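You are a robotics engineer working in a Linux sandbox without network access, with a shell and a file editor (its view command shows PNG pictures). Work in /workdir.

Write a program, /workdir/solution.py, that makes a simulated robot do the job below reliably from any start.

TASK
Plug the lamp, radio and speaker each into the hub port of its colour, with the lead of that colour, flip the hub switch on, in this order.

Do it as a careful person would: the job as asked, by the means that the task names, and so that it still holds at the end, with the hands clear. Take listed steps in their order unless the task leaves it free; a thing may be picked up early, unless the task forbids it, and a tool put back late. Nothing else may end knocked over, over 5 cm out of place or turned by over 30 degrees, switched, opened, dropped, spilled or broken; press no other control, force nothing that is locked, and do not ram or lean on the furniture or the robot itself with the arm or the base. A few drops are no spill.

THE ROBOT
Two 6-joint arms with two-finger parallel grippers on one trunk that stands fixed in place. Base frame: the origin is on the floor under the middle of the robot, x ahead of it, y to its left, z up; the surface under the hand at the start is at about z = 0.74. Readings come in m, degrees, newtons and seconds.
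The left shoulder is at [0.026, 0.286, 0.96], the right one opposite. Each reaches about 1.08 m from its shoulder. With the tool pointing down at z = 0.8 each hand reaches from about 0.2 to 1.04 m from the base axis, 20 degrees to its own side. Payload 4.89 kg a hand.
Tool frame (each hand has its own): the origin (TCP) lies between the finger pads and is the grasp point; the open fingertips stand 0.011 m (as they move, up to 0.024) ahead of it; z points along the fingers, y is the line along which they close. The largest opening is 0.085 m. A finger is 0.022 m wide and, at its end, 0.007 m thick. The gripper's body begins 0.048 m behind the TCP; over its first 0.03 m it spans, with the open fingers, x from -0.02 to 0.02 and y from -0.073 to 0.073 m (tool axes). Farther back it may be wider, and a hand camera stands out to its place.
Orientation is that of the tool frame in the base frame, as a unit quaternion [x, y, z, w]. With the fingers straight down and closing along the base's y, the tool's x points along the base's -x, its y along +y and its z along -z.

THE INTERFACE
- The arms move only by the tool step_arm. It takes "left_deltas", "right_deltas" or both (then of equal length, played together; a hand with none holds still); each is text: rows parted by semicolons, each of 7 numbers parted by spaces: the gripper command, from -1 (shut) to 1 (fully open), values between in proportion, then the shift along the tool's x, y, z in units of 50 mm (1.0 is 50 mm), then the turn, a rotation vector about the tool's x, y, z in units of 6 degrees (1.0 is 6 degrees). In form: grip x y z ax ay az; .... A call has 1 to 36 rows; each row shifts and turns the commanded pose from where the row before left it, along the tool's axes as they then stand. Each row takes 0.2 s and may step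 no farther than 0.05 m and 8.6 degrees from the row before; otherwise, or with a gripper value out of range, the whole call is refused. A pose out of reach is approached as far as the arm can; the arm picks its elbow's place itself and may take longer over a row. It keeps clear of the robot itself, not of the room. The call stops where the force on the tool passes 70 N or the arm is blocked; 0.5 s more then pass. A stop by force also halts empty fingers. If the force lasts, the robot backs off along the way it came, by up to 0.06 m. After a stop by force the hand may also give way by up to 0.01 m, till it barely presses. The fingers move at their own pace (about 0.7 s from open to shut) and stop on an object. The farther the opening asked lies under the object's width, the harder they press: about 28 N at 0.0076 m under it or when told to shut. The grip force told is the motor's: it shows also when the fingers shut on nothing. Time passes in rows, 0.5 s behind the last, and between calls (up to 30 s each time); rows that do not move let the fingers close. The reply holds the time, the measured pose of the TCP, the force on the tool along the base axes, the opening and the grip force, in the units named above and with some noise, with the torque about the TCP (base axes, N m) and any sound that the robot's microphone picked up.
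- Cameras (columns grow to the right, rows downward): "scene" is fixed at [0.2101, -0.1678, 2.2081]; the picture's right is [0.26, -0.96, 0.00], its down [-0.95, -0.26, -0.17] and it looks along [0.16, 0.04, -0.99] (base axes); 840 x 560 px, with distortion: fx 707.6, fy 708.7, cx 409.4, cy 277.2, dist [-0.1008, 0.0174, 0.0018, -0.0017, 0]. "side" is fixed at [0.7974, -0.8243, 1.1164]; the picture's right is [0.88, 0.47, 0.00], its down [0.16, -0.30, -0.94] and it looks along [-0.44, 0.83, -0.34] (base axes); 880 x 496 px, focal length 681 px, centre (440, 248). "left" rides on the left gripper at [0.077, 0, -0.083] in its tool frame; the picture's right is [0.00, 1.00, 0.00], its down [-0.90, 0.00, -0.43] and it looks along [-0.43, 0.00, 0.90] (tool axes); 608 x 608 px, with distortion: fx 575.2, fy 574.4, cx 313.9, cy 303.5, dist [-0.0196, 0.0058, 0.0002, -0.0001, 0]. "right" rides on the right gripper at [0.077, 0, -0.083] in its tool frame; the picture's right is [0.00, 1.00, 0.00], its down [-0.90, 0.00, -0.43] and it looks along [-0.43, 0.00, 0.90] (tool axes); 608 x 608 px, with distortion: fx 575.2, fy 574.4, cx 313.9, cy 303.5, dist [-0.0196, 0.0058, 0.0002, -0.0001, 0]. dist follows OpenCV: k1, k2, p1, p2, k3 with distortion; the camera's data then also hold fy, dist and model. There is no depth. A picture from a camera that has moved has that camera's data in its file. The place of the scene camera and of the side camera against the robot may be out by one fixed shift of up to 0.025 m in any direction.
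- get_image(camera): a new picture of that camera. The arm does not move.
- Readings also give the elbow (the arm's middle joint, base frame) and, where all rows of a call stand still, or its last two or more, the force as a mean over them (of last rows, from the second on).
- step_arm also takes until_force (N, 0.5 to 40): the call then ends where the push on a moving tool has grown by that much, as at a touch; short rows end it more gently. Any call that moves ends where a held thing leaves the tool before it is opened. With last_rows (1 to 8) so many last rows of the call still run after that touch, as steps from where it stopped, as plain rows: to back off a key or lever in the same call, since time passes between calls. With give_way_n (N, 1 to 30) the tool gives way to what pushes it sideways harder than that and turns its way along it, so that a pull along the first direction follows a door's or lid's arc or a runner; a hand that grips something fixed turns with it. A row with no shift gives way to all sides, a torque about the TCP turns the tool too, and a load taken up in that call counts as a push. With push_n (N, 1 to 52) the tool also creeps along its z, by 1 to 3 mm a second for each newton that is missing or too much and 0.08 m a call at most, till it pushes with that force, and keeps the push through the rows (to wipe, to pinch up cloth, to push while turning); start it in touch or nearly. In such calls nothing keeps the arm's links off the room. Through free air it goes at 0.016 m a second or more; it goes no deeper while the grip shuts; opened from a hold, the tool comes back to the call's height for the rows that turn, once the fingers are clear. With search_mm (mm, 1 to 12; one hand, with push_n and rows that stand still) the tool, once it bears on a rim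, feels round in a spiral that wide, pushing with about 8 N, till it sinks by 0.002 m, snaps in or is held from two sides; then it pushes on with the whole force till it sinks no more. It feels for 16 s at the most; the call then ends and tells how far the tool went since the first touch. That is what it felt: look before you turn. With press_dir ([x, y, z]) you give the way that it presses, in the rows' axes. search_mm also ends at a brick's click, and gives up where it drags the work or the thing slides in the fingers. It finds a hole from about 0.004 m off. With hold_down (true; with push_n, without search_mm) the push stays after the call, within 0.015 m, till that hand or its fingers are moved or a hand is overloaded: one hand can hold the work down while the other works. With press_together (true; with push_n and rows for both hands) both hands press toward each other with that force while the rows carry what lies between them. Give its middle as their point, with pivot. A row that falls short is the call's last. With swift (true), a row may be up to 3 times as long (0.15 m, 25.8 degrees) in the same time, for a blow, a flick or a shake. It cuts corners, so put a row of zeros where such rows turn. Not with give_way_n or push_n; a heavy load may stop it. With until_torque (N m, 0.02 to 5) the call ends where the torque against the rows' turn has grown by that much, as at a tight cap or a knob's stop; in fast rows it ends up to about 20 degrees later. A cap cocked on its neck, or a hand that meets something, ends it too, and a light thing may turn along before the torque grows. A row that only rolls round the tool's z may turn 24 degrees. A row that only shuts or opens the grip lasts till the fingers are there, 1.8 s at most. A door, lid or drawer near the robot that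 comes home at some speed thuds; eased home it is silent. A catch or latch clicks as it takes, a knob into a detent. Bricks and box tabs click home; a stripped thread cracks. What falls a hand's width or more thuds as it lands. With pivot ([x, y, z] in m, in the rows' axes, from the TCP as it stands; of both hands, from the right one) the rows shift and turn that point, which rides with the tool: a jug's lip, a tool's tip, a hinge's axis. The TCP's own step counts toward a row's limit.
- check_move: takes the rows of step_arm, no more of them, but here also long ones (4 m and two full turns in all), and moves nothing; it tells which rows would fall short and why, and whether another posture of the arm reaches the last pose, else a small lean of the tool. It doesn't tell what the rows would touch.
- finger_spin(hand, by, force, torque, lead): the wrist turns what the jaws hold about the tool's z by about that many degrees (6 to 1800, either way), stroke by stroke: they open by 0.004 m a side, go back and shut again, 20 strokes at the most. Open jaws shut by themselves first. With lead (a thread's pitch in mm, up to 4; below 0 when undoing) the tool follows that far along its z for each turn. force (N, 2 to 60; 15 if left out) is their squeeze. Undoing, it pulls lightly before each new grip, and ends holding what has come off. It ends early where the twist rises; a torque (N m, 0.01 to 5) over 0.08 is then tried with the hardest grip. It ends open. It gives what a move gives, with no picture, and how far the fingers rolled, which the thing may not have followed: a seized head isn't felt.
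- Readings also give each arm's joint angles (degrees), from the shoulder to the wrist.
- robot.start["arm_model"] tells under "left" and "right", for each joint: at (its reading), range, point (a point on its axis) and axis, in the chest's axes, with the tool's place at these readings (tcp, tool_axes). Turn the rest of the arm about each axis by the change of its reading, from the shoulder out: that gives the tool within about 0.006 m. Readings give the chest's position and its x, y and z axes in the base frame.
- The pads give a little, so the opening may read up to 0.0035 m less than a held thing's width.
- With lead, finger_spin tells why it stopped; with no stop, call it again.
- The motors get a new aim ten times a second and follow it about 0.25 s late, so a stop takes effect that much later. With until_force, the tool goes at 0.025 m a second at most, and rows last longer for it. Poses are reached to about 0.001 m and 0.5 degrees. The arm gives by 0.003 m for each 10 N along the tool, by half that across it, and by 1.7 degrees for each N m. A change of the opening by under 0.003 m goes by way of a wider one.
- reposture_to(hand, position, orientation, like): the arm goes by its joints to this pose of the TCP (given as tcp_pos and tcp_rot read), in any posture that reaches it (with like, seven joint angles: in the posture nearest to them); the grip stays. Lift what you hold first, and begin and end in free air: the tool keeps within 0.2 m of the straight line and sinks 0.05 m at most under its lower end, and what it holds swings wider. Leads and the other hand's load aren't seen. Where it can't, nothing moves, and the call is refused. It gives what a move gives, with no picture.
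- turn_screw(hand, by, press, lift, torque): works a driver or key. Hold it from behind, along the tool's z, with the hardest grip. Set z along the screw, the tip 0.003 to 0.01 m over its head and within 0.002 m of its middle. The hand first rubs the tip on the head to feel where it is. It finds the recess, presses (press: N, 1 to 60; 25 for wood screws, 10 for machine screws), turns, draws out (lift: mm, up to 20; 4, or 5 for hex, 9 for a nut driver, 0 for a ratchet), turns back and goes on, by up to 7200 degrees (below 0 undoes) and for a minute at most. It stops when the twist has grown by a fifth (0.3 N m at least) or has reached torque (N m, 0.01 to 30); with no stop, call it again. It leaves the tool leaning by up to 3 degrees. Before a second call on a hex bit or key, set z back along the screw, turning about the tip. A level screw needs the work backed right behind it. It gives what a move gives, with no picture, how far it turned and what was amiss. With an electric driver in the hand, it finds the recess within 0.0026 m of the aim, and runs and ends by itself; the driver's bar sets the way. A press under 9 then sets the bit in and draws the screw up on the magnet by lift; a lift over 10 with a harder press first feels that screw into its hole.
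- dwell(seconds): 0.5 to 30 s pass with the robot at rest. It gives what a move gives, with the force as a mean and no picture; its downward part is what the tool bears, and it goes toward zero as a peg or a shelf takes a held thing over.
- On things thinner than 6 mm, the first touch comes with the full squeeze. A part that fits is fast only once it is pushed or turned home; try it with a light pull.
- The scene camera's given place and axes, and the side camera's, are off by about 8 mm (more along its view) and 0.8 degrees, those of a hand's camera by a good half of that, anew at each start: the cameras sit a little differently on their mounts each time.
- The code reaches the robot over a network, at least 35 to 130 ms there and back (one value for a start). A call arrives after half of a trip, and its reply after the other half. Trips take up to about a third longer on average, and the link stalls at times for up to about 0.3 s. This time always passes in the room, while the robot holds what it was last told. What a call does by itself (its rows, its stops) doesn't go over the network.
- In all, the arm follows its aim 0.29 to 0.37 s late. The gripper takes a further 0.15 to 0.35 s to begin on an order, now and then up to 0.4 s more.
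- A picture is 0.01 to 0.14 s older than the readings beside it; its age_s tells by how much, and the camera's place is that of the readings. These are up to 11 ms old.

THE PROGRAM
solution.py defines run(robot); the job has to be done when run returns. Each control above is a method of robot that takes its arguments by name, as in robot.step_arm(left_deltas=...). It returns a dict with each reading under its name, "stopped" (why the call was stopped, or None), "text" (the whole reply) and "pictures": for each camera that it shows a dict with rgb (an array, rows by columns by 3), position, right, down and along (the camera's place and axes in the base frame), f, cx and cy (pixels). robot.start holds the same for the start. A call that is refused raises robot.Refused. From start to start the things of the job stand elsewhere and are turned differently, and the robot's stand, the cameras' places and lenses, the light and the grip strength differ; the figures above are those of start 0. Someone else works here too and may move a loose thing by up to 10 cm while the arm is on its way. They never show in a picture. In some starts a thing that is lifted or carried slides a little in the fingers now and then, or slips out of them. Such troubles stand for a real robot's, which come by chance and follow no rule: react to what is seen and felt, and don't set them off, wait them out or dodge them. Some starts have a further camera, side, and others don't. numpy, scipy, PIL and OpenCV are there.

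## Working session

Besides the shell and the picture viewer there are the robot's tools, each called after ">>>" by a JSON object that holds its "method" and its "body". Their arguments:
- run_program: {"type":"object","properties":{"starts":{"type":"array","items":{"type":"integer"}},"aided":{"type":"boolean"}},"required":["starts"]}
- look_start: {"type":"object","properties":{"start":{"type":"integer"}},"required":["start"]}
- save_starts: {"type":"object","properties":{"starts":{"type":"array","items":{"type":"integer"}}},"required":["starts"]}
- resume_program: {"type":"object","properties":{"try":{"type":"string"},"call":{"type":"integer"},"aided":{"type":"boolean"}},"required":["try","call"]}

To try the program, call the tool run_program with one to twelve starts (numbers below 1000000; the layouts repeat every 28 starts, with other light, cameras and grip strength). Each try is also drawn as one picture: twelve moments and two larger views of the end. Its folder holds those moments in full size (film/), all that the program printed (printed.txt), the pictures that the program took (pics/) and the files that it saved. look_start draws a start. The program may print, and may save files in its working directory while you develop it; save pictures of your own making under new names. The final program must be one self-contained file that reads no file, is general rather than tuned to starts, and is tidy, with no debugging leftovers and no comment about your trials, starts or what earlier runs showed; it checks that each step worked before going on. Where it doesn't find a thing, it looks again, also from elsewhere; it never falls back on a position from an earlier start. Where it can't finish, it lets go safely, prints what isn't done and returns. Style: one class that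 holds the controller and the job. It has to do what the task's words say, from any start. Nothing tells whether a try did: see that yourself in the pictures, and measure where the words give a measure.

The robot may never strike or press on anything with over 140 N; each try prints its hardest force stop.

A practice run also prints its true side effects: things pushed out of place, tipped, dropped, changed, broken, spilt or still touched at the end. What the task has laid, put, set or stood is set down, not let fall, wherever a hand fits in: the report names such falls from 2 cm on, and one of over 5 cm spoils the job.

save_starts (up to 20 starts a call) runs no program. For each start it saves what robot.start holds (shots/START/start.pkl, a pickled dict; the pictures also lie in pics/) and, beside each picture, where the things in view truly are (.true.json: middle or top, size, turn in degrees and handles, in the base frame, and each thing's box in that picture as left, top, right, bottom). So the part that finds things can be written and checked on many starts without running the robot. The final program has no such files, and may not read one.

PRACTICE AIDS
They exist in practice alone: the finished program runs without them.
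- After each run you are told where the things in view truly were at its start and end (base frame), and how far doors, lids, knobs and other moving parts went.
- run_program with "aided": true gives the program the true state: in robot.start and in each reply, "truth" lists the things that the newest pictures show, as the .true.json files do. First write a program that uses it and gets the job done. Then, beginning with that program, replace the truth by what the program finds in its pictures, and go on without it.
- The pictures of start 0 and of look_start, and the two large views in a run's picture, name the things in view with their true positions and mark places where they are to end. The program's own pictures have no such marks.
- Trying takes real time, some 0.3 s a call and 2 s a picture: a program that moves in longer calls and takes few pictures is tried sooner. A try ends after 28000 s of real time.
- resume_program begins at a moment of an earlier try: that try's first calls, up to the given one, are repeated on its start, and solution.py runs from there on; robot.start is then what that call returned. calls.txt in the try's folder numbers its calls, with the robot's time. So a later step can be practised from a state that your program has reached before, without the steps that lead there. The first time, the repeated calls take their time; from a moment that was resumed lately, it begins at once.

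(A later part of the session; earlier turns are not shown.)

```bash
cd /workdir && wc -l src/*.py && cat src/p0_head.py src/p1_geometry.py src/p2_pictures.py
```

```text
   62 src/p0_head.py
  185 src/p1_geometry.py
  141 src/p2_pictures.py
   80 src/p3_hub.py
  206 src/p4_plugs.py
   48 src/p5_devices.py
  955 src/p6_job.py
 1677 total
"""Plug the lamp, the radio and the speaker into a USB hub, then switch the hub on."""
from functools import lru_cache
from itertools import product
from types import SimpleNamespace

import cv2
import numpy as np
from scipy.interpolate import interp1d
from scipy.ndimage import gaussian_filter1d
from scipy.optimize import least_squares
from scipy.spatial.distance import cdist
from scipy.spatial.transform import Rotation, Slerp

UP = np.array([0.0, 0.0, 1.0])
COMPASS = np.array([[np.cos(a), np.sin(a)] for a in np.linspace(0, 2 * np.pi, 48, endpoint=False)])
HANDS = ("left", "right")
MAX_OPENING = 0.085
HAND_BOXES = [((-0.020, -0.040, -0.100), (0.020, 0.040, -0.048)),
              ((-0.060, -0.040, -0.160), (0.045, 0.040, -0.080)),
              ((0.058, -0.020, -0.125), (0.105, 0.020, -0.072))]

COLOURS = {"red": SimpleNamespace(hue=1, spread=13, saturation=0.42, mix=(1.0, -0.8, -0.2)),
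           "yellow": SimpleNamespace(hue=47, spread=9, saturation=0.5, mix=(0.4, 0.6, -1.0)),
           "blue": SimpleNamespace(hue=220, spread=15, saturation=0.42, mix=(-0.8, -0.2, 1.0))}

# The hub's frame lies on its top, in the middle port; y runs toward the red port.
PORTS = {"red": 0.04, "yellow": 0.0, "blue": -0.04}
PATCH = (0.00885, 0.01285)
HUB_HEIGHT = 0.030
SWITCH = -0.080
ROCKER = ((-0.0136, -0.0081, 0.001), (0.0136, 0.0081, 0.0053))
ROCKER_TILT = np.radians(12)
HUB_BOXES = [((-0.025, -0.104, -0.03), (0.025, 0.064, 0.0)),
             ((-0.013, -0.128, -0.03), (0.013, 0.088, -0.023)),
             ((0.024, -0.090, -0.03), (0.054, -0.070, -0.010)),
             ((-0.014, SWITCH - 0.009, 0.0), (0.014, SWITCH + 0.009, 0.008))]

# A plug's frame lies in the front face of its body; z runs toward its tip, y across its width.
PLUGS = {"A": SimpleNamespace(body=(0.0080, 0.0152, 0.0180), shell=(0.0045, 0.0120, 0.0115), relief=0.0024),
         "C": SimpleNamespace(body=(0.0060, 0.0107, 0.0155), shell=(0.0025, 0.0080, 0.0068), relief=0.0021)}
ROUNDING = 0.0018
CABLE_RADIUS = 0.00175

# A device's frame lies in the socket on its top; y runs along the socket.
DEVICES = {"red": SimpleNamespace(name="lamp", height=0.060),
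           "yellow": SimpleNamespace(name="radio", height=0.052),
           "blue": SimpleNamespace(name="speaker", height=0.058)}
SOCKET_RIM = (0.0039, 0.0069)
DEVICE_HALF = (0.030, 0.029)

# In the hub's frame: where to look from high above, and where the leads are laid out side by side.
OVERVIEWS = [(-0.09, 0.09), (-0.09, -0.15), (0.09, 0.09), (0.09, -0.17), (-0.23, 0.08), (-0.23, -0.15), (-0.07, -0.32)]
LANES = {"red": -0.125, "yellow": -0.2, "blue": -0.275}
LANE_ENDS = {"A": 0.12, "C": -0.265}
LEAD_LENGTH = 0.385
# The way of a hand that lays a hanging lead down: how far before and above its end, in lengths of the lead.
LAYING_ARC = [(1.06, 1.18), (1.03, 1.0), (0.63, 0.82), (0.3, 0.55), (0.1, 0.25)]

PARKED = {"left": (0.42, 0.46, 1.05), "right": (0.42, -0.46, 1.05)}
OTHER = {"left": "right", "right": "left"}


# ---------------------------------------------------------------- geometry

def unit(v):
    v = np.asarray(v, float)
    return v / np.linalg.norm(v)


def turn(axis, by):
    """Rotation matrix about a unit axis."""
    x, y, z = axis
    k = np.array([[0, -z, y], [z, 0, -x], [-y, x, 0]])
    return np.eye(3) + np.sin(by) * k + (1 - np.cos(by)) * k @ k


def angle(u, v, axis):
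    """Signed angle from u to v about a unit axis."""
    return np.arctan2(np.cross(u, v) @ axis, u @ v - (u @ axis) * (v @ axis))


def heading(degrees):
    return np.array([np.cos(np.radians(degrees)), np.sin(np.radians(degrees)), 0.0])


def bearing(v):
    return np.degrees(np.arctan2(v[1], v[0]))


def frame(origin, z, x):
    """4 x 4 pose with this z axis and its x axis as near to x as may be."""
    z = unit(z)
    x = unit(x - z * (np.asarray(x) @ z))
    pose = np.eye(4)
    pose[:3] = np.stack([x, np.cross(z, x), z, origin], 1)
    return pose


def motion(shift=(0, 0, 0), rotvec=(0, 0, 0)):
    pose = np.eye(4)
    pose[:3, :3] = cv2.Rodrigues(np.array(rotvec, float))[0]
    pose[:3, 3] = shift
    return pose


def rotvec_of(pose):
    return Rotation.from_matrix(pose[:3, :3]).as_rotvec()


def inverse(pose):
    return np.linalg.inv(pose)


def place(pose, points):
    return np.asarray(points, float) @ pose[:3, :3].T + pose[:3, 3]


def shifted(pose, by):
    return motion(by) @ pose


def raised(pose, by):
    return shifted(pose, UP * by)


def apart(a, b):
    """Distance in m and angle in degrees between two poses."""
    between = inverse(a) @ b
    return np.linalg.norm(between[:3, 3]), np.degrees(np.linalg.norm(rotvec_of(between)))


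def pointing_down(origin, side, lean=0.0):
    """Tool pose with the camera toward the bearing `side` and the fingers leaning that way."""
    h, a = heading(side), np.radians(lean)
    return frame(origin, h * np.sin(a) - UP * np.cos(a), h * np.cos(a) + UP * np.sin(a))


def box_corners(low, high):
    return np.array(list(product(*zip(low, high))), float)


# ---------------------------------------------------------------- arm and gripper

def arm_from_model(model, chest, chest_axes):
    """The six joints of an arm in the base frame."""
    keep = [i for i, a in enumerate(model["axis"]) if np.linalg.norm(a) > 0.5]
    axes, tool = np.array(chest_axes), np.array(model["tool_axes"]) @ np.array(chest_axes)
    point = np.array(model["point"])[keep] @ axes + chest
    axis = np.array([unit(a) for a in np.array(model["axis"])[keep] @ axes])
    tool = frame(np.array(model["tcp"]) @ axes + chest, tool[2], tool[0])
    wrist = point[5] + axis[5] * ((point[4] - point[5]) @ axis[5])
    return SimpleNamespace(
        keep=keep, at=np.radians(model["at"])[keep], limits=np.radians(model["range"])[keep], point=point, axis=axis,
        tool=tool, wrist=wrist, hand_length=(tool[:3, 3] - wrist) @ tool[:3, 2])


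def forward(arm, joints):
    pose = np.eye(4)
    for point, axis, change in zip(arm.point, arm.axis, joints - arm.at):
        link = motion(rotvec=axis * change)
        link[:3, 3] = point - link[:3, :3] @ point
        pose = pose @ link
    return pose @ arm.tool


def solve_arm(arm, pose, margin=4.0):
    """Joint angles for a tool pose in the arm's starting posture, or None."""
    p, a, n = arm.point, arm.axis, arm.axis[1]
    wrist = pose[:3, 3] - pose[:3, 2] * arm.hand_length - p[0]
    offset = (arm.wrist - p[0]) @ n
    if np.hypot(*wrist[:2]) < abs(offset) + 0.1:
        return None

    def swing(v):
        return np.arctan2(v[1], v[0]) - np.arcsin(offset / np.hypot(*v[:2]))

    def flat(v):
        return v - n * (v @ n)

    d1 = (swing(wrist) - swing(arm.wrist - p[0])) * np.sign(a[0][2])
    back = turn(a[0], -d1)
    wrist, rot = back @ wrist + p[0], back @ pose[:3, :3]
    across = np.cross(n, rot[:, 2])
    if np.linalg.norm(across) < 0.25:
        return None
    fifth = unit(across) * np.sign(np.cross(n, arm.tool[:3, 2]) @ a[4])
    goal = flat(wrist - fifth * ((arm.wrist - p[3]) @ a[4]) - p[1])
    upper, fore = flat(p[2] - p[1]), flat(p[3] - p[2])
    cosine = (goal @ goal - upper @ upper - fore @ fore) / (2 * np.linalg.norm(upper) * np.linalg.norm(fore))
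    if abs(cosine) >= np.cos(np.radians(4 * margin)):
        return None
    bend = angle(upper, fore, n)
    d3 = np.sign(bend) * np.arccos(cosine) - bend
    d2 = angle(upper + turn(n, d3) @ fore, goal, n)
    pitch = angle(a[4], fifth, n)
    rot = turn(n, -pitch) @ rot
    d5 = angle(arm.tool[:3, 2], rot[:, 2], a[4])
    d6 = angle(arm.tool[:3, 0], turn(a[4], -d5) @ rot[:, 0], a[5])
    joints = arm.at + [d1, d2, d3 * np.sign(a[2] @ n), (pitch - d2 - d3) * np.sign(a[3] @ n), d5, d6]
    middle = arm.limits.mean(1)
    joints = middle + (joints - middle + np.pi) % (2 * np.pi) - np.pi
    room = np.minimum(joints - arm.limits[:, 0], arm.limits[:, 1] - joints)
    return joints if room.min() >= np.radians(margin) else None


def fingertip(opening):
    """How far the fingertips stand ahead of the TCP; they swing on links."""
    link = 0.0573
    return 0.0243 - link + np.sqrt(link ** 2 - (opening / 2 - 0.005) ** 2)


def finger_boxes(opening):
    """Pads, their backs and the links of both fingers, as (low, high) in the tool frame."""
    half, tip = opening / 2, fingertip(opening)
    parts = [(0.011, 0.0, 0.007, 0.0375, 0.0), (0.008, 0.007, 0.0135, 0.0375, 0.005),
             (0.019, 0.0, 0.016, 0.060, 0.034), (0.014, 0.016, 0.033, 0.060, 0.040),
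             (0.014, 0.020, 0.045, 0.080, 0.056), (0.014, 0.030, 0.057, 0.100, 0.072)]
    boxes = []
    for (wide, inner, outer, rear, front), sign in product(parts, (-1, 1)):
        ys = sorted((sign * (half + inner), sign * min(half + outer, 0.075)))
        boxes.append(((-wide, ys[0], tip - rear), (wide, ys[1], tip - front)))
    return boxes


@lru_cache(maxsize=None)
def hand_parts(millimetres):
    """For each part of the gripper, its camera and the wrist, points all over it in the tool frame."""
    parts = []
    for low, high in finger_boxes(millimetres / 1000) + HAND_BOXES:
        spacing = 0.004 if high[2] > 0 else 0.009
        grid = [np.linspace(a, b, int((b - a) / spacing) + 2) for a, b in zip(low, high)]
        block = np.stack(np.meshgrid(*grid), -1).reshape(-1, 3)
        parts.append(block[np.any(np.isclose(block, low) | np.isclose(block, high), axis=1)])
    return parts


def hand_points(opening):
    return np.vstack(hand_parts(round(opening * 1000)))


def row_text(start, end, opening):
    """One row of step_arm."""
    step = inverse(start) @ end
    numbers = [2 * opening / MAX_OPENING - 1, *step[:3, 3] / 0.05, *np.degrees(rotvec_of(step)) / 6]
    return " ".join(f"{number:.5f}" for number in numbers)


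# ---------------------------------------------------------------- pictures

def make_view(picture, pose=None):
    """A picture with its camera, scaled so that the grey table comes out neutral and about 1."""
    rgb = picture["rgb"].astype(np.float32)
    pixels = rgb[::4, ::4].reshape(-1, 3) + 1
    pixels = pixels[pixels.max(1) > 0.6 * np.percentile(pixels.max(1), 85)]
    greyness = pixels[:, 2] / pixels[:, 0]
    grey = pixels[(greyness > 0.5) & (greyness < 1.25) & (pixels[:, 1] < 1.2 * pixels[:, 0])]
    grey = grey if len(grey) > 200 else pixels
    greyness = grey[:, 2] / grey[:, 0]
    white = np.median(grey[greyness >= 0.93 * np.percentile(greyness, 80)], axis=0)
    image = (rgb / white).astype(np.float32)
    hue, saturation, value = cv2.split(cv2.cvtColor(cv2.GaussianBlur(image, (0, 0), 0.7), cv2.COLOR_RGB2HSV))
    masks = {name: (np.abs((hue - c.hue + 180) % 360 - 180) < c.spread) & (saturation > c.saturation)
             & (value * saturation > 0.16) for name, c in COLOURS.items()}
    if pose is None:
        pose = frame(picture["position"], picture["along"], picture["right"])
    return SimpleNamespace(
        image=image, masks=masks, value=value, saturation=saturation, pose=pose,
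        focal=np.array([picture["f"], picture.get("fy", picture["f"])]),
        centre=np.array([picture["cx"], picture["cy"]]),
        dist=np.array(picture.get("dist", np.zeros(5)), float), blind=np.zeros(value.shape, bool),
        hidden={}, outlines={})


def project(view, points, pose=None):
    local = place(inverse(view.pose if pose is None else pose), points)
    depth = np.maximum(local[..., 2], 1e-3)
    x, y = np.clip(local[..., 0] / depth, -1.5, 1.5), np.clip(local[..., 1] / depth, -1.5, 1.5)
    k1, k2, p1, p2, k3 = view.dist
    r2 = x * x + y * y
    radial = 1 + r2 * (k1 + r2 * (k2 + r2 * k3))
    bent = [x * radial + 2 * p1 * x * y + p2 * (r2 + 2 * x * x), y * radial + p1 * (r2 + 2 * y * y) + 2 * p2 * x * y]
    return np.stack(bent, -1) * view.focal + view.centre


def rays(view, pixels):
    flat = ((np.asarray(pixels, float) - view.centre) / view.focal).reshape(-1, 1, 2)
    flat = cv2.undistortPoints(flat, np.eye(3), view.dist).reshape(-1, 2)
    return np.column_stack([flat, np.ones(len(flat))]) @ view.pose[:3, :3].T


def on_level(view, pixels, height):
    """Where the rays through these pixels meet a level plane."""
    ray, eye = rays(view, pixels), view.pose[:3, 3]
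    return eye + ray * ((height - eye[2]) / np.minimum(ray[:, 2], -1e-3))[:, None]


def level_scale(view, height):
    """Pixels per metre on a level plane, in the middle of the picture."""
    return view.focal[0] * -view.pose[2, 2] / (view.pose[2, 3] - height)


def sample(layer, pixels, outside=0.0):
    """Interpolated values of a picture layer at any array of pixels."""
    pixels = np.asarray(pixels, np.float32)
    grid = pixels if pixels.ndim == 3 else pixels.reshape(-1, 1, 2)
    values = cv2.remap(layer.astype(np.float32), grid, None, cv2.INTER_LINEAR, borderValue=(outside,) * 3)
    return values.reshape(pixels.shape[:-1] + layer.shape[2:])


def level_grid(centre, half, step):
    """Points of a level square; the first index runs along x, the second along y."""
    span = np.arange(-half, half + step / 2, step)
    return np.stack(np.meshgrid(span, span, [0.0], indexing="ij"), -1)[:, :, 0] + centre


def outline_mask(view, solids, nearer_than=np.inf):
    """The pixels that convex solids cover."""
    mask = np.zeros(view.value.shape, np.uint8)
    for points in solids:
        depth = place(inverse(view.pose), points)[:, 2]
        points = points[(depth > 0.015) & (depth < nearer_than)]
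        if len(points) > 2:
            cv2.fillConvexPoly(mask, cv2.convexHull(np.round(project(view, points)).astype(np.int32)), 1)
    return mask > 0


def disc(radius):
    return cv2.getStructuringElement(cv2.MORPH_ELLIPSE, (2 * int(round(radius)) + 1,) * 2)


def grown(mask, radius):
    return cv2.dilate(mask.astype(np.uint8), disc(radius)) > 0


def opened(mask, radius):
    return cv2.morphologyEx(mask.astype(np.uint8), cv2.MORPH_OPEN, disc(radius)) > 0


def closed(mask, radius):
    return cv2.morphologyEx(mask.astype(np.uint8), cv2.MORPH_CLOSE, disc(radius)) > 0


def blobs(mask, least=1):
    count, labels, stats, _ = cv2.connectedComponentsWithStats(mask.astype(np.uint8))
    return [labels == i for i in range(1, count) if stats[i, cv2.CC_STAT_AREA] >= least]


def tint(view, colour):
    """How strongly each pixel shows this colour; any grey gives zero."""
    return view.image @ np.array(COLOURS[colour].mix, np.float32)


def coloured(view):
    """Pixels of any strong colour."""
    return (view.saturation > 0.4) & (view.saturation * view.value > 0.15) & ~view.blind


def find_edges(layer, pixels, normals, reach, least):
    """Along each outward normal, how far off the layer falls most steeply, and whether it falls clearly."""
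    steps = np.arange(-reach - 3, reach + 3.01, 0.5)
    profile = sample(layer, pixels[:, None] + steps[None, :, None] * normals[:, None])
    slope = -gaussian_filter1d(profile, 1.6, axis=1, order=1)
    rows, inner = np.arange(len(pixels)), slice(6, len(steps) - 6)
    best = 6 + np.argmax(slope[:, inner] * (1 - 0.3 * (steps[inner] / reach) ** 2), axis=1)
    before, peak, after = slope[rows, best - 1], slope[rows, best], slope[rows, best + 1]
    nudge = np.clip((before - after) / (2 * np.minimum(before - 2 * peak + after, -1e-9)), -1, 1)
    inside, outside = profile[rows, best - 5], profile[rows, best + 5]
    return steps[best] + 0.5 * nudge, (inside - outside > least) & (outside < 0.6 * inside)


def rim_points(half_x, half_y, each=12):
    """Points on the sides of a level rectangle and their outward directions."""
    along = np.linspace(-0.75, 0.75, each)[:, None]
    sides = np.array([[1, 0, 0], [0, 1, 0], [-1, 0, 0], [0, -1, 0]], float)
    points = [(out + along * np.cross(UP, out)) * [half_x, half_y, 0] for out in sides]
    return np.vstack(points), np.repeat(sides, each, axis=0)


def rim_edges(view, layer, points, outward, reach, least):
    """Measured edge pixels for the rim of a level shape, their normals and which of them are good."""
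    pixels = project(view, points)
    tangent = project(view, points + 1e-4 * np.cross(UP, outward)) - pixels
    normals = tangent[:, ::-1] * [1, -1] / np.linalg.norm(tangent, axis=1)[:, None]
    normals *= np.sign(np.sum(normals * (project(view, points + 1e-4 * outward) - pixels), axis=1))[:, None]
    offset, good = find_edges(layer, pixels, normals, reach, least)
    return pixels + offset[:, None] * normals, normals, good & (sample(view.blind, pixels, 1.0) < 0.1)
```

```bash
cd /workdir && cat src/p3_hub.py src/p4_plugs.py src/p5_devices.py
```

```text
# ---------------------------------------------------------------- hub

def find_hub(view, height):
    """The hub's pose if its three coloured ports are in view, and their pixels."""
    spots = {}
    for colour in PORTS:
        spots[colour] = []
        metres = np.linalg.norm(on_level(view, [view.centre], height)[0] - view.pose[:3, 3]) / view.focal[0]
        solid = opened(closed(view.masks[colour], 0.003 / metres), 0.003 / metres)
        for blob in blobs(solid, 12):
            hull = cv2.convexHull(np.argwhere(blob)[:, ::-1].astype(np.int32))[:, 0]
            middle, size, _ = cv2.minAreaRect(on_level(view, hull, height)[:, :2].astype(np.float32))
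            if 0.010 < min(size) < 0.024 and 0.018 < max(size) < 0.033:
                spots[colour].append(np.array([*middle, height]))
    best, found = 0.012, None
    for red, yellow, blue in product(*spots.values()):
        length = np.linalg.norm(red - blue)
        miss = 2 * np.linalg.norm((red + blue) / 2 - yellow) + 0.7 * abs(length - PORTS["red"] + PORTS["blue"])
        if miss < best:
            best, found = miss, np.array([red, yellow, blue])
    if found is None:
        return None, None
    return frame(found.mean(0), UP, np.cross(found[0] - found[2], UP)), project(view, found)


def fit_cameras(sightings, hub):
    """The hub's pose and each hand camera's offset on its mount, from (hand, view, port pixels)."""
    middles = np.array([[0, y, 0] for y in PORTS.values()])
    rim, outward = rim_points(*PATCH)

    def unpack(x):
        mounts = {hand: motion(x[4 + 6 * i:7 + 6 * i], x[7 + 6 * i:10 + 6 * i]) for i, hand in enumerate(HANDS)}
        return hub @ motion(x[:3], (0, 0, x[3])), mounts

    def misses(x, edges):
        pose, mounts = unpack(x)
        parts = [x[4:] / np.tile(np.repeat([0.01, 0.02], 3), 2)]
        for hand, view, camera, points, pixels, normals in edges:
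            miss = project(view, place(pose, points), camera @ mounts[hand]) - pixels
            parts.append(miss.ravel() if normals is None else np.sum(miss * normals, axis=1))
        return np.concatenate(parts)

    x = np.zeros(16)
    cameras = [view.pose for _, view, _ in sightings]
    edges = [(hand, view, view.pose, middles, pixels, None) for hand, view, pixels in sightings]
    for reach in (6, 3, None):
        fit = least_squares(misses, x, args=(edges,), x_scale=1e-3, loss="soft_l1")
        x = fit.x
        pose, mounts = unpack(x)
        if reach is None:
            return pose, mounts, np.sqrt(np.mean(np.minimum(fit.fun ** 2, 9)))
        edges = []
        for ((hand, view, _), camera), (colour, y) in product(zip(sightings, cameras), PORTS.items()):
            view.pose = camera @ mounts[hand]
            points = rim + [0, y, 0]
            pixels, normals, good = rim_edges(view, tint(view, colour), place(pose, points),
                                              outward @ pose[:3, :3].T, reach, 0.15)
            edges.append((hand, view, camera, points[good], pixels[good], normals[good]))


def rocker_is_on(view, hub):
    """Whether the white rocker is tilted down at its far end, which bears the I; None if that is hidden."""
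    on, off = (outline_mask(view, [place(hub @ motion((0, SWITCH, 0.001), (0, tilt, 0)), box_corners(*ROCKER))])
               for tilt in (ROCKER_TILT, -ROCKER_TILT))
    seen = ~view.blind & ~grown(coloured(view), 2)
    if min(np.sum(on & ~off & seen), np.sum(off & ~on & seen)) < 60:
        return None
    return view.value[on & ~off & seen].mean() > view.value[off & ~on & seen].mean()


def slot_colour(view, port):
    """How much colour a port's slot shows against the patch round it; a plug in it brings that up to about 1."""
    slot = outline_mask(view, [place(port, box_corners((-0.002, -0.005, 0), (0.002, 0.005, 0)))])
    patch = outline_mask(view, [place(port, box_corners((-PATCH[0], -PATCH[1], 0), (*PATCH, 0)))])
    if not slot.any() or np.any(patch & view.blind):
        return np.nan
    chroma = view.saturation * view.value
    return np.mean(chroma[slot]) / np.median(chroma[patch])


# ---------------------------------------------------------------- plugs

def plug_parts(kind):
    """Body, strain relief and shell of a plug, each as points and a radius round their hull."""
    plug = PLUGS[kind]
    x, y, length = plug.body[0] / 2 - ROUNDING, plug.body[1] / 2 - ROUNDING, plug.body[2]
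    body = box_corners((-x, -y, ROUNDING - length), (x, y, -ROUNDING))
    relief = np.array([[0, 0, -length], [0, 0, -length - 0.014]])
    x, y = plug.shell[0] / 2, plug.shell[1] / 2
    return (body, ROUNDING), (relief, plug.relief), (box_corners((-x, -y, 0), (x, y, plug.shell[2])), 0.0)


def body_middle(kind, pose):
    return place(pose, (0, 0, -PLUGS[kind].body[2] / 2))


def pixels_per_metre(view, point):
    return view.focal[0] / max(place(inverse(view.pose), point)[2], 0.02)


def part_distances(view, kind, pose, pixels):
    """How far these pixels lie outside the outline of each part of a plug, in pixels."""
    scale, distances = pixels_per_metre(view, pose[:3, 3]), []
    for points, radius in plug_parts(kind):
        corners = project(view, place(pose, points))
        sides = corners[1:] - corners[0]
        sides = sides[:, ::-1] * [1, -1] / (np.linalg.norm(sides, axis=1)[:, None] + 1e-9)
        ways = np.vstack([sides, -sides, COMPASS]).T
        distances.append((pixels @ ways - (corners @ ways).max(0)).max(1) - radius * scale)
    return distances


def colour_distance(view, kind, pose, pixels):
    """How far these pixels lie outside the coloured part of a plug, of which the shell may hide some."""
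    body, relief, shell = part_distances(view, kind, pose, pixels)
    if place(inverse(pose), view.pose[:3, 3])[2] > 0:
        body = np.maximum(body, -shell)
    return np.minimum(body, relief)


def hidden(view, colour):
    """Pixels where something else may hide this colour."""
    if colour not in view.hidden:
        others = np.any([mask for name, mask in view.masks.items() if name != colour], axis=0)
        view.hidden[colour] = view.blind | grown(others, 3)
    return view.hidden[colour]


def colour_outline(view, colour):
    """The pixels along the outlines of everything in this colour."""
    if colour not in view.outlines:
        lines, _ = cv2.findContours(closed(view.masks[colour], 1).astype(np.uint8), cv2.RETR_LIST, cv2.CHAIN_APPROX_NONE)
        pixels = np.vstack([line[:, 0] for line in lines] + [np.zeros((0, 2), int)])
        inside = np.all((pixels > 1) & (pixels < np.array(view.value.shape[::-1]) - 2), axis=1)
        view.outlines[colour] = pixels[inside & ~hidden(view, colour)[pixels[:, 1], pixels[:, 0]]].astype(float)
    return view.outlines[colour]


def key_on_plug(view, colour, kind, pose):
    """Mask the colour by how strong it is on this plug, which sheen or shade may have changed."""
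    strength = cv2.GaussianBlur(tint(view, colour), (0, 0), 0.7)
    body = outline_mask(view, [place(pose, plug_parts(kind)[0][0])]) & ~view.blind
    if body.any():
        others = [mask for name, mask in view.masks.items() if name != colour]
        level = max(0.5 * np.percentile(strength[body], 60), 0.06)
        view.masks[colour] = (strength > level) & (view.saturation > 0.22) & ~np.any(others, axis=0)
        view.outlines.pop(colour, None)


def fit_plug(views, colour, kind, guess, across, spread):
    """The pose whose outline fits the pictures best.

    `spread` is how far the guess may be off: in mm square to `across`, along it and along the plug,
    then in degrees about these three axes.
    """
    spread = np.r_[np.array(spread[:3]) / 1000, np.radians(spread[3:])]
    middle = frame(body_middle(kind, guess), guess[:3, 2], np.cross(across, guess[:3, 2]))
    offset = inverse(middle) @ guess

    def unpack(x):
        return middle @ motion(x[:3] * spread[:3], x[3:6] * spread[3:]) @ offset

    def misses(x, outlines, soft):
        pose = unpack(x)
        miss = np.concatenate([colour_distance(view, kind, pose, pixels) for view, pixels in zip(views, outlines)])
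        miss -= 0.6 * x[6]
        return np.r_[np.sign(miss) * soft * np.sqrt(np.log1p((miss / soft) ** 2)), 2 * x]

    x = np.zeros(7)
    for reach, soft in ((0.006, 5.0), (0.0025, 2.0), (0.001, 1.0)):
        outlines, pose = [], unpack(x)
        for view in views:
            pixels, scale = colour_outline(view, colour), pixels_per_metre(view, pose[:3, 3])
            pixels = pixels[part_distances(view, kind, pose, pixels)[0] < 0.006 * scale]
            outlines.append(pixels[np.abs(colour_distance(view, kind, pose, pixels)) < reach * scale + 1.5])
        x = least_squares(misses, x, args=(outlines, soft), max_nfev=6, xtol=1e-3, ftol=1e-3).x
    return unpack(x)


def plug_match(view, colour, kind, pose):
    """From 0 to 1, how well the colour fills the plug's outline and keeps out of its surroundings."""
    scale = pixels_per_metre(view, pose[:3, 3])
    middle = project(view, body_middle(kind, pose))
    pixels = middle + level_grid(np.zeros(3), 0.017, 0.0007)[..., :2].reshape(-1, 2) * scale
    seen = sample(hidden(view, colour), pixels, 1.0) < 0.5
    filled = sample(view.masks[colour], pixels) > 0.5
    body = part_distances(view, kind, pose, pixels)[0]
    distance = colour_distance(view, kind, pose, pixels)
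    inside, near = (distance < -0.7) & (body < 0.006 * scale), (distance > 0.7) & (body < 0.003 * scale + 1)
    if np.sum(inside & seen) < 0.25 * np.sum(inside):
        return 0.0
    return np.sum(filled & inside & seen) / np.sum((inside | near & filled) & seen)


def lying_plug(kind, middle, toward, table, on_edge=False):
    """The pose of a plug that lies on a level with the middle of its body here."""
    thick, wide, long = PLUGS[kind].body
    origin = np.array([middle[0], middle[1], table + (wide if on_edge else thick) / 2]) + heading(toward) * long / 2
    return frame(origin, heading(toward), heading(toward + 90) if on_edge else UP)


def mean_match(views, colour, kind, pose):
    return np.mean([plug_match(view, colour, kind, pose) for view in views])


def fit_lying(views, colour, kind, guess, level):
    """A plug's pose on a level: flat on it, unless a tilted or raised one fits clearly better."""
    across = np.cross(guess[:3, 2], UP)
    free = fit_plug(views, colour, kind, guess, across, (2, 4, 4, 15, 8, 15))
    flat = lying_plug(kind, body_middle(kind, free), bearing(free[:3, 2]), level, abs(free[2, 0]) < 0.7)
    flat = fit_plug(views, colour, kind, flat, across, (0.1, 4, 4, 15, 0.3, 0.3))
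    return flat if mean_match(views, colour, kind, flat) > mean_match(views, colour, kind, free) - 0.025 else free


def fit_held(views, colour, kind, guess, across):
    """A plug's pose between the pads: the guess, unless it has plainly slid."""
    for view in views:
        key_on_plug(view, colour, kind, guess)
    spread = (2, 0.6, 2, 1.5, 5, 1.5)
    fit = fit_plug(views, colour, kind, guess, across, spread)
    if np.linalg.norm(body_middle(kind, fit) - body_middle(kind, guess)) < 0.002 and apart(fit, guess)[1] < 7:
        return guess
    axes = guess[:3, 2], np.cross(across, guess[:3, 2])
    fits = [fit_plug(views, colour, kind, shifted(guess, axis * by), across, spread)
            for axis, by in product(axes, (-0.005, 0.005))]
    return max([guess, fit] + fits, key=lambda pose: mean_match(views, colour, kind, pose))


def between_pads(plug):
    """A plug's pose in the tool frame, once the pads have centred it and turned it parallel to them."""
    axis = plug[:3, 2] * [1, 0, 1]
    if abs(plug[1, 0]) > abs(plug[1, 1]):
        return frame(plug[:3, 3] * [1, 0, 1], axis, plug[:3, 0] * [0, 1, 0])
    return frame(plug[:3, 3] * [1, 0, 1], axis, np.cross(plug[:3, 1] * [0, 1, 0], axis))


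def is_across(plug, way):
    """Whether a plug's width, rather than its thickness, lies along this direction."""
    return bool(abs(plug[:3, 1] @ way) > abs(plug[:3, 0] @ way))


def find_plugs(view, colour, table, ignore):
    """All plugs of this colour that lie in view, the best match first."""
    scale = level_scale(view, table)
    mask = view.masks[colour] & ~ignore
    mask = closed(mask, max(1, 0.0008 * scale)) | closed(mask, 0.003 * scale) & hidden(view, colour) & ~view.blind
    found = []
    for blob in blobs(opened(mask, 0.0026 * scale), 10):
        spots = on_level(view, np.argwhere(blob)[:, ::-1], table + 0.004)
        size = cv2.minAreaRect(spots[:, :2].astype(np.float32))[1]
        if min(size) > 0.028 or max(size) < 0.008 or max(size) > 0.07:
            continue
        depth = cv2.distanceTransform(blob.astype(np.uint8), cv2.DIST_L2, 3)[blob]
        middle = spots[depth > 0.8 * depth.max()].mean(0)
        tails = mask & grown(blob, 0.006 * scale) & ~grown(blob, 0.0015 * scale)
        guesses = []
        for tail in sorted(blobs(tails, 4), key=np.sum)[-3:]:
            toward = bearing(middle - on_level(view, [np.argwhere(tail).mean(0)[::-1]], table + 0.004)[0])
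            for kind, on_edge in product(PLUGS, (False, True)):
                pose = lying_plug(kind, middle, toward, table, on_edge)
                guesses.append(SimpleNamespace(kind=kind, pose=pose, match=plug_match(view, colour, kind, pose)))
        fits = [guess for guess in sorted(guesses, key=lambda guess: -guess.match)[:3] if guess.match > 0.55]
        for fit in fits:
            fit.pose = fit_plug([view], colour, fit.kind, fit.pose, np.cross(fit.pose[:3, 2], UP), (1, 4, 4, 15, 4, 8))
            fit.match = plug_match(view, colour, fit.kind, fit.pose) - 0.03 * abs(fit.pose[2, 1])
        if fits:
            found.append(max(fits, key=lambda fit: fit.match))
    return sorted(found, key=lambda fit: -fit.match)


def cable_spots(mask, scale):
    """Pixels every few mm along a cable, each with the cable's direction in the picture."""
    thin = mask & ~grown(opened(mask, 0.0032 * scale), 0.004 * scale)
    pixels, spots = np.argwhere(thin)[:, ::-1].astype(float), []
    free = np.ones(len(pixels), bool)
    while free.any():
        distance = np.linalg.norm(pixels - pixels[np.argmax(free)], axis=1)
        free &= distance > 0.005 * scale
        near = pixels[distance < 0.009 * scale]
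        if len(near) > 8:
            extent, axes = np.linalg.eigh(np.cov(near.T))
            if extent[1] > max(5 * extent[0], (0.003 * scale) ** 2):
                spots.append((near.mean(0), axes[:, 1]))
    return spots


# ---------------------------------------------------------------- devices

def fit_socket(view, guess):
    """The pose of a device's socket from the edges of its bright rim, of which cables may hide some, or None."""
    rim, outward = rim_points(*SOCKET_RIM)
    scale, pose, cables = pixels_per_metre(view, guess[:3, 3]), guess, grown(coloured(view), 3)
    for reach in (0.0025, 0.001, 0.0007):
        pixels, normals, good = rim_edges(view, view.value, place(pose, rim), outward @ pose[:3, :3].T,
                                          round(reach * scale + 0.5), 0.12)
        good &= sample(cables, pixels) < 0.5
        if np.sum(good.reshape(4, -1).sum(1) >= 3) < 3:
            return None

        def misses(x):
            miss = project(view, place(pose @ motion((x[0], x[1], 0), (0, 0, x[2])), rim + outward * x[3])) - pixels
            return np.r_[np.sum(miss * normals, axis=1)[good], x[3] / 0.0002]

        x = least_squares(misses, np.zeros(4), x_scale=(1e-3, 1e-3, 0.1, 1e-3), loss="soft_l1", f_scale=0.5).x
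        fitting = np.sum(np.abs(misses(x)) < 1.0)
        pose = pose @ motion((x[0], x[1], 0), (0, 0, x[2]))
    return pose if fitting > max(0.4 * len(rim), 0.75 * good.sum()) else None


def find_sockets(view, colour, table, ignore):
    """Free sockets in view: bright rims on the dark top of a block in this colour."""
    height = table + DEVICES[colour].height
    scale = level_scale(view, height)
    around = cv2.morphologyEx(view.value, cv2.MORPH_OPEN, np.ones((int(0.013 * scale) | 1,) * 2, np.uint8))
    bright = (view.value > 1.5 * around + 0.08) & (view.saturation < 0.35) & (around < 0.62) & ~view.blind & ~ignore
    found = []
    for blob in blobs(closed(bright, max(1, 0.0005 * scale)), 30e-6 * scale ** 2):
        hull = cv2.convexHull(np.argwhere(blob)[:, ::-1].astype(np.int32))[:, 0]
        middle, size, turned = cv2.minAreaRect(on_level(view, hull, height)[:, :2].astype(np.float32))
        if not (0.0055 < min(size) < 0.0105 and 0.011 < max(size) < 0.0175):
            continue
        pose = frame(np.array([*middle, height]), UP, heading(turned + 90 * (size[0] > size[1])))
        top = project(view, place(pose, rim_points(0.012, 0.016)[0]))
        block = outline_mask(view, [place(pose, box_corners((-0.03, -0.032, table - height), (0.03, 0.032, 0)))])
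        solid = {name: np.sum(mask & block) for name, mask in view.masks.items()}
        dark = sample(view.value, top, 1.0) < 0.7 * np.median(view.value[blob])
        slot = outline_mask(view, [place(pose, box_corners((-0.003, -0.005, 0), (0.003, 0.005, 0)))])
        if np.mean(view.masks[colour][slot]) > 0.5:
            continue
        if dark.mean() > 0.7 and solid[colour] == max(solid.values()) and solid[colour] > 100e-6 * scale ** 2:
            found.append(fit_socket(view, pose))
    return [pose for pose in found if pose is not None]
```

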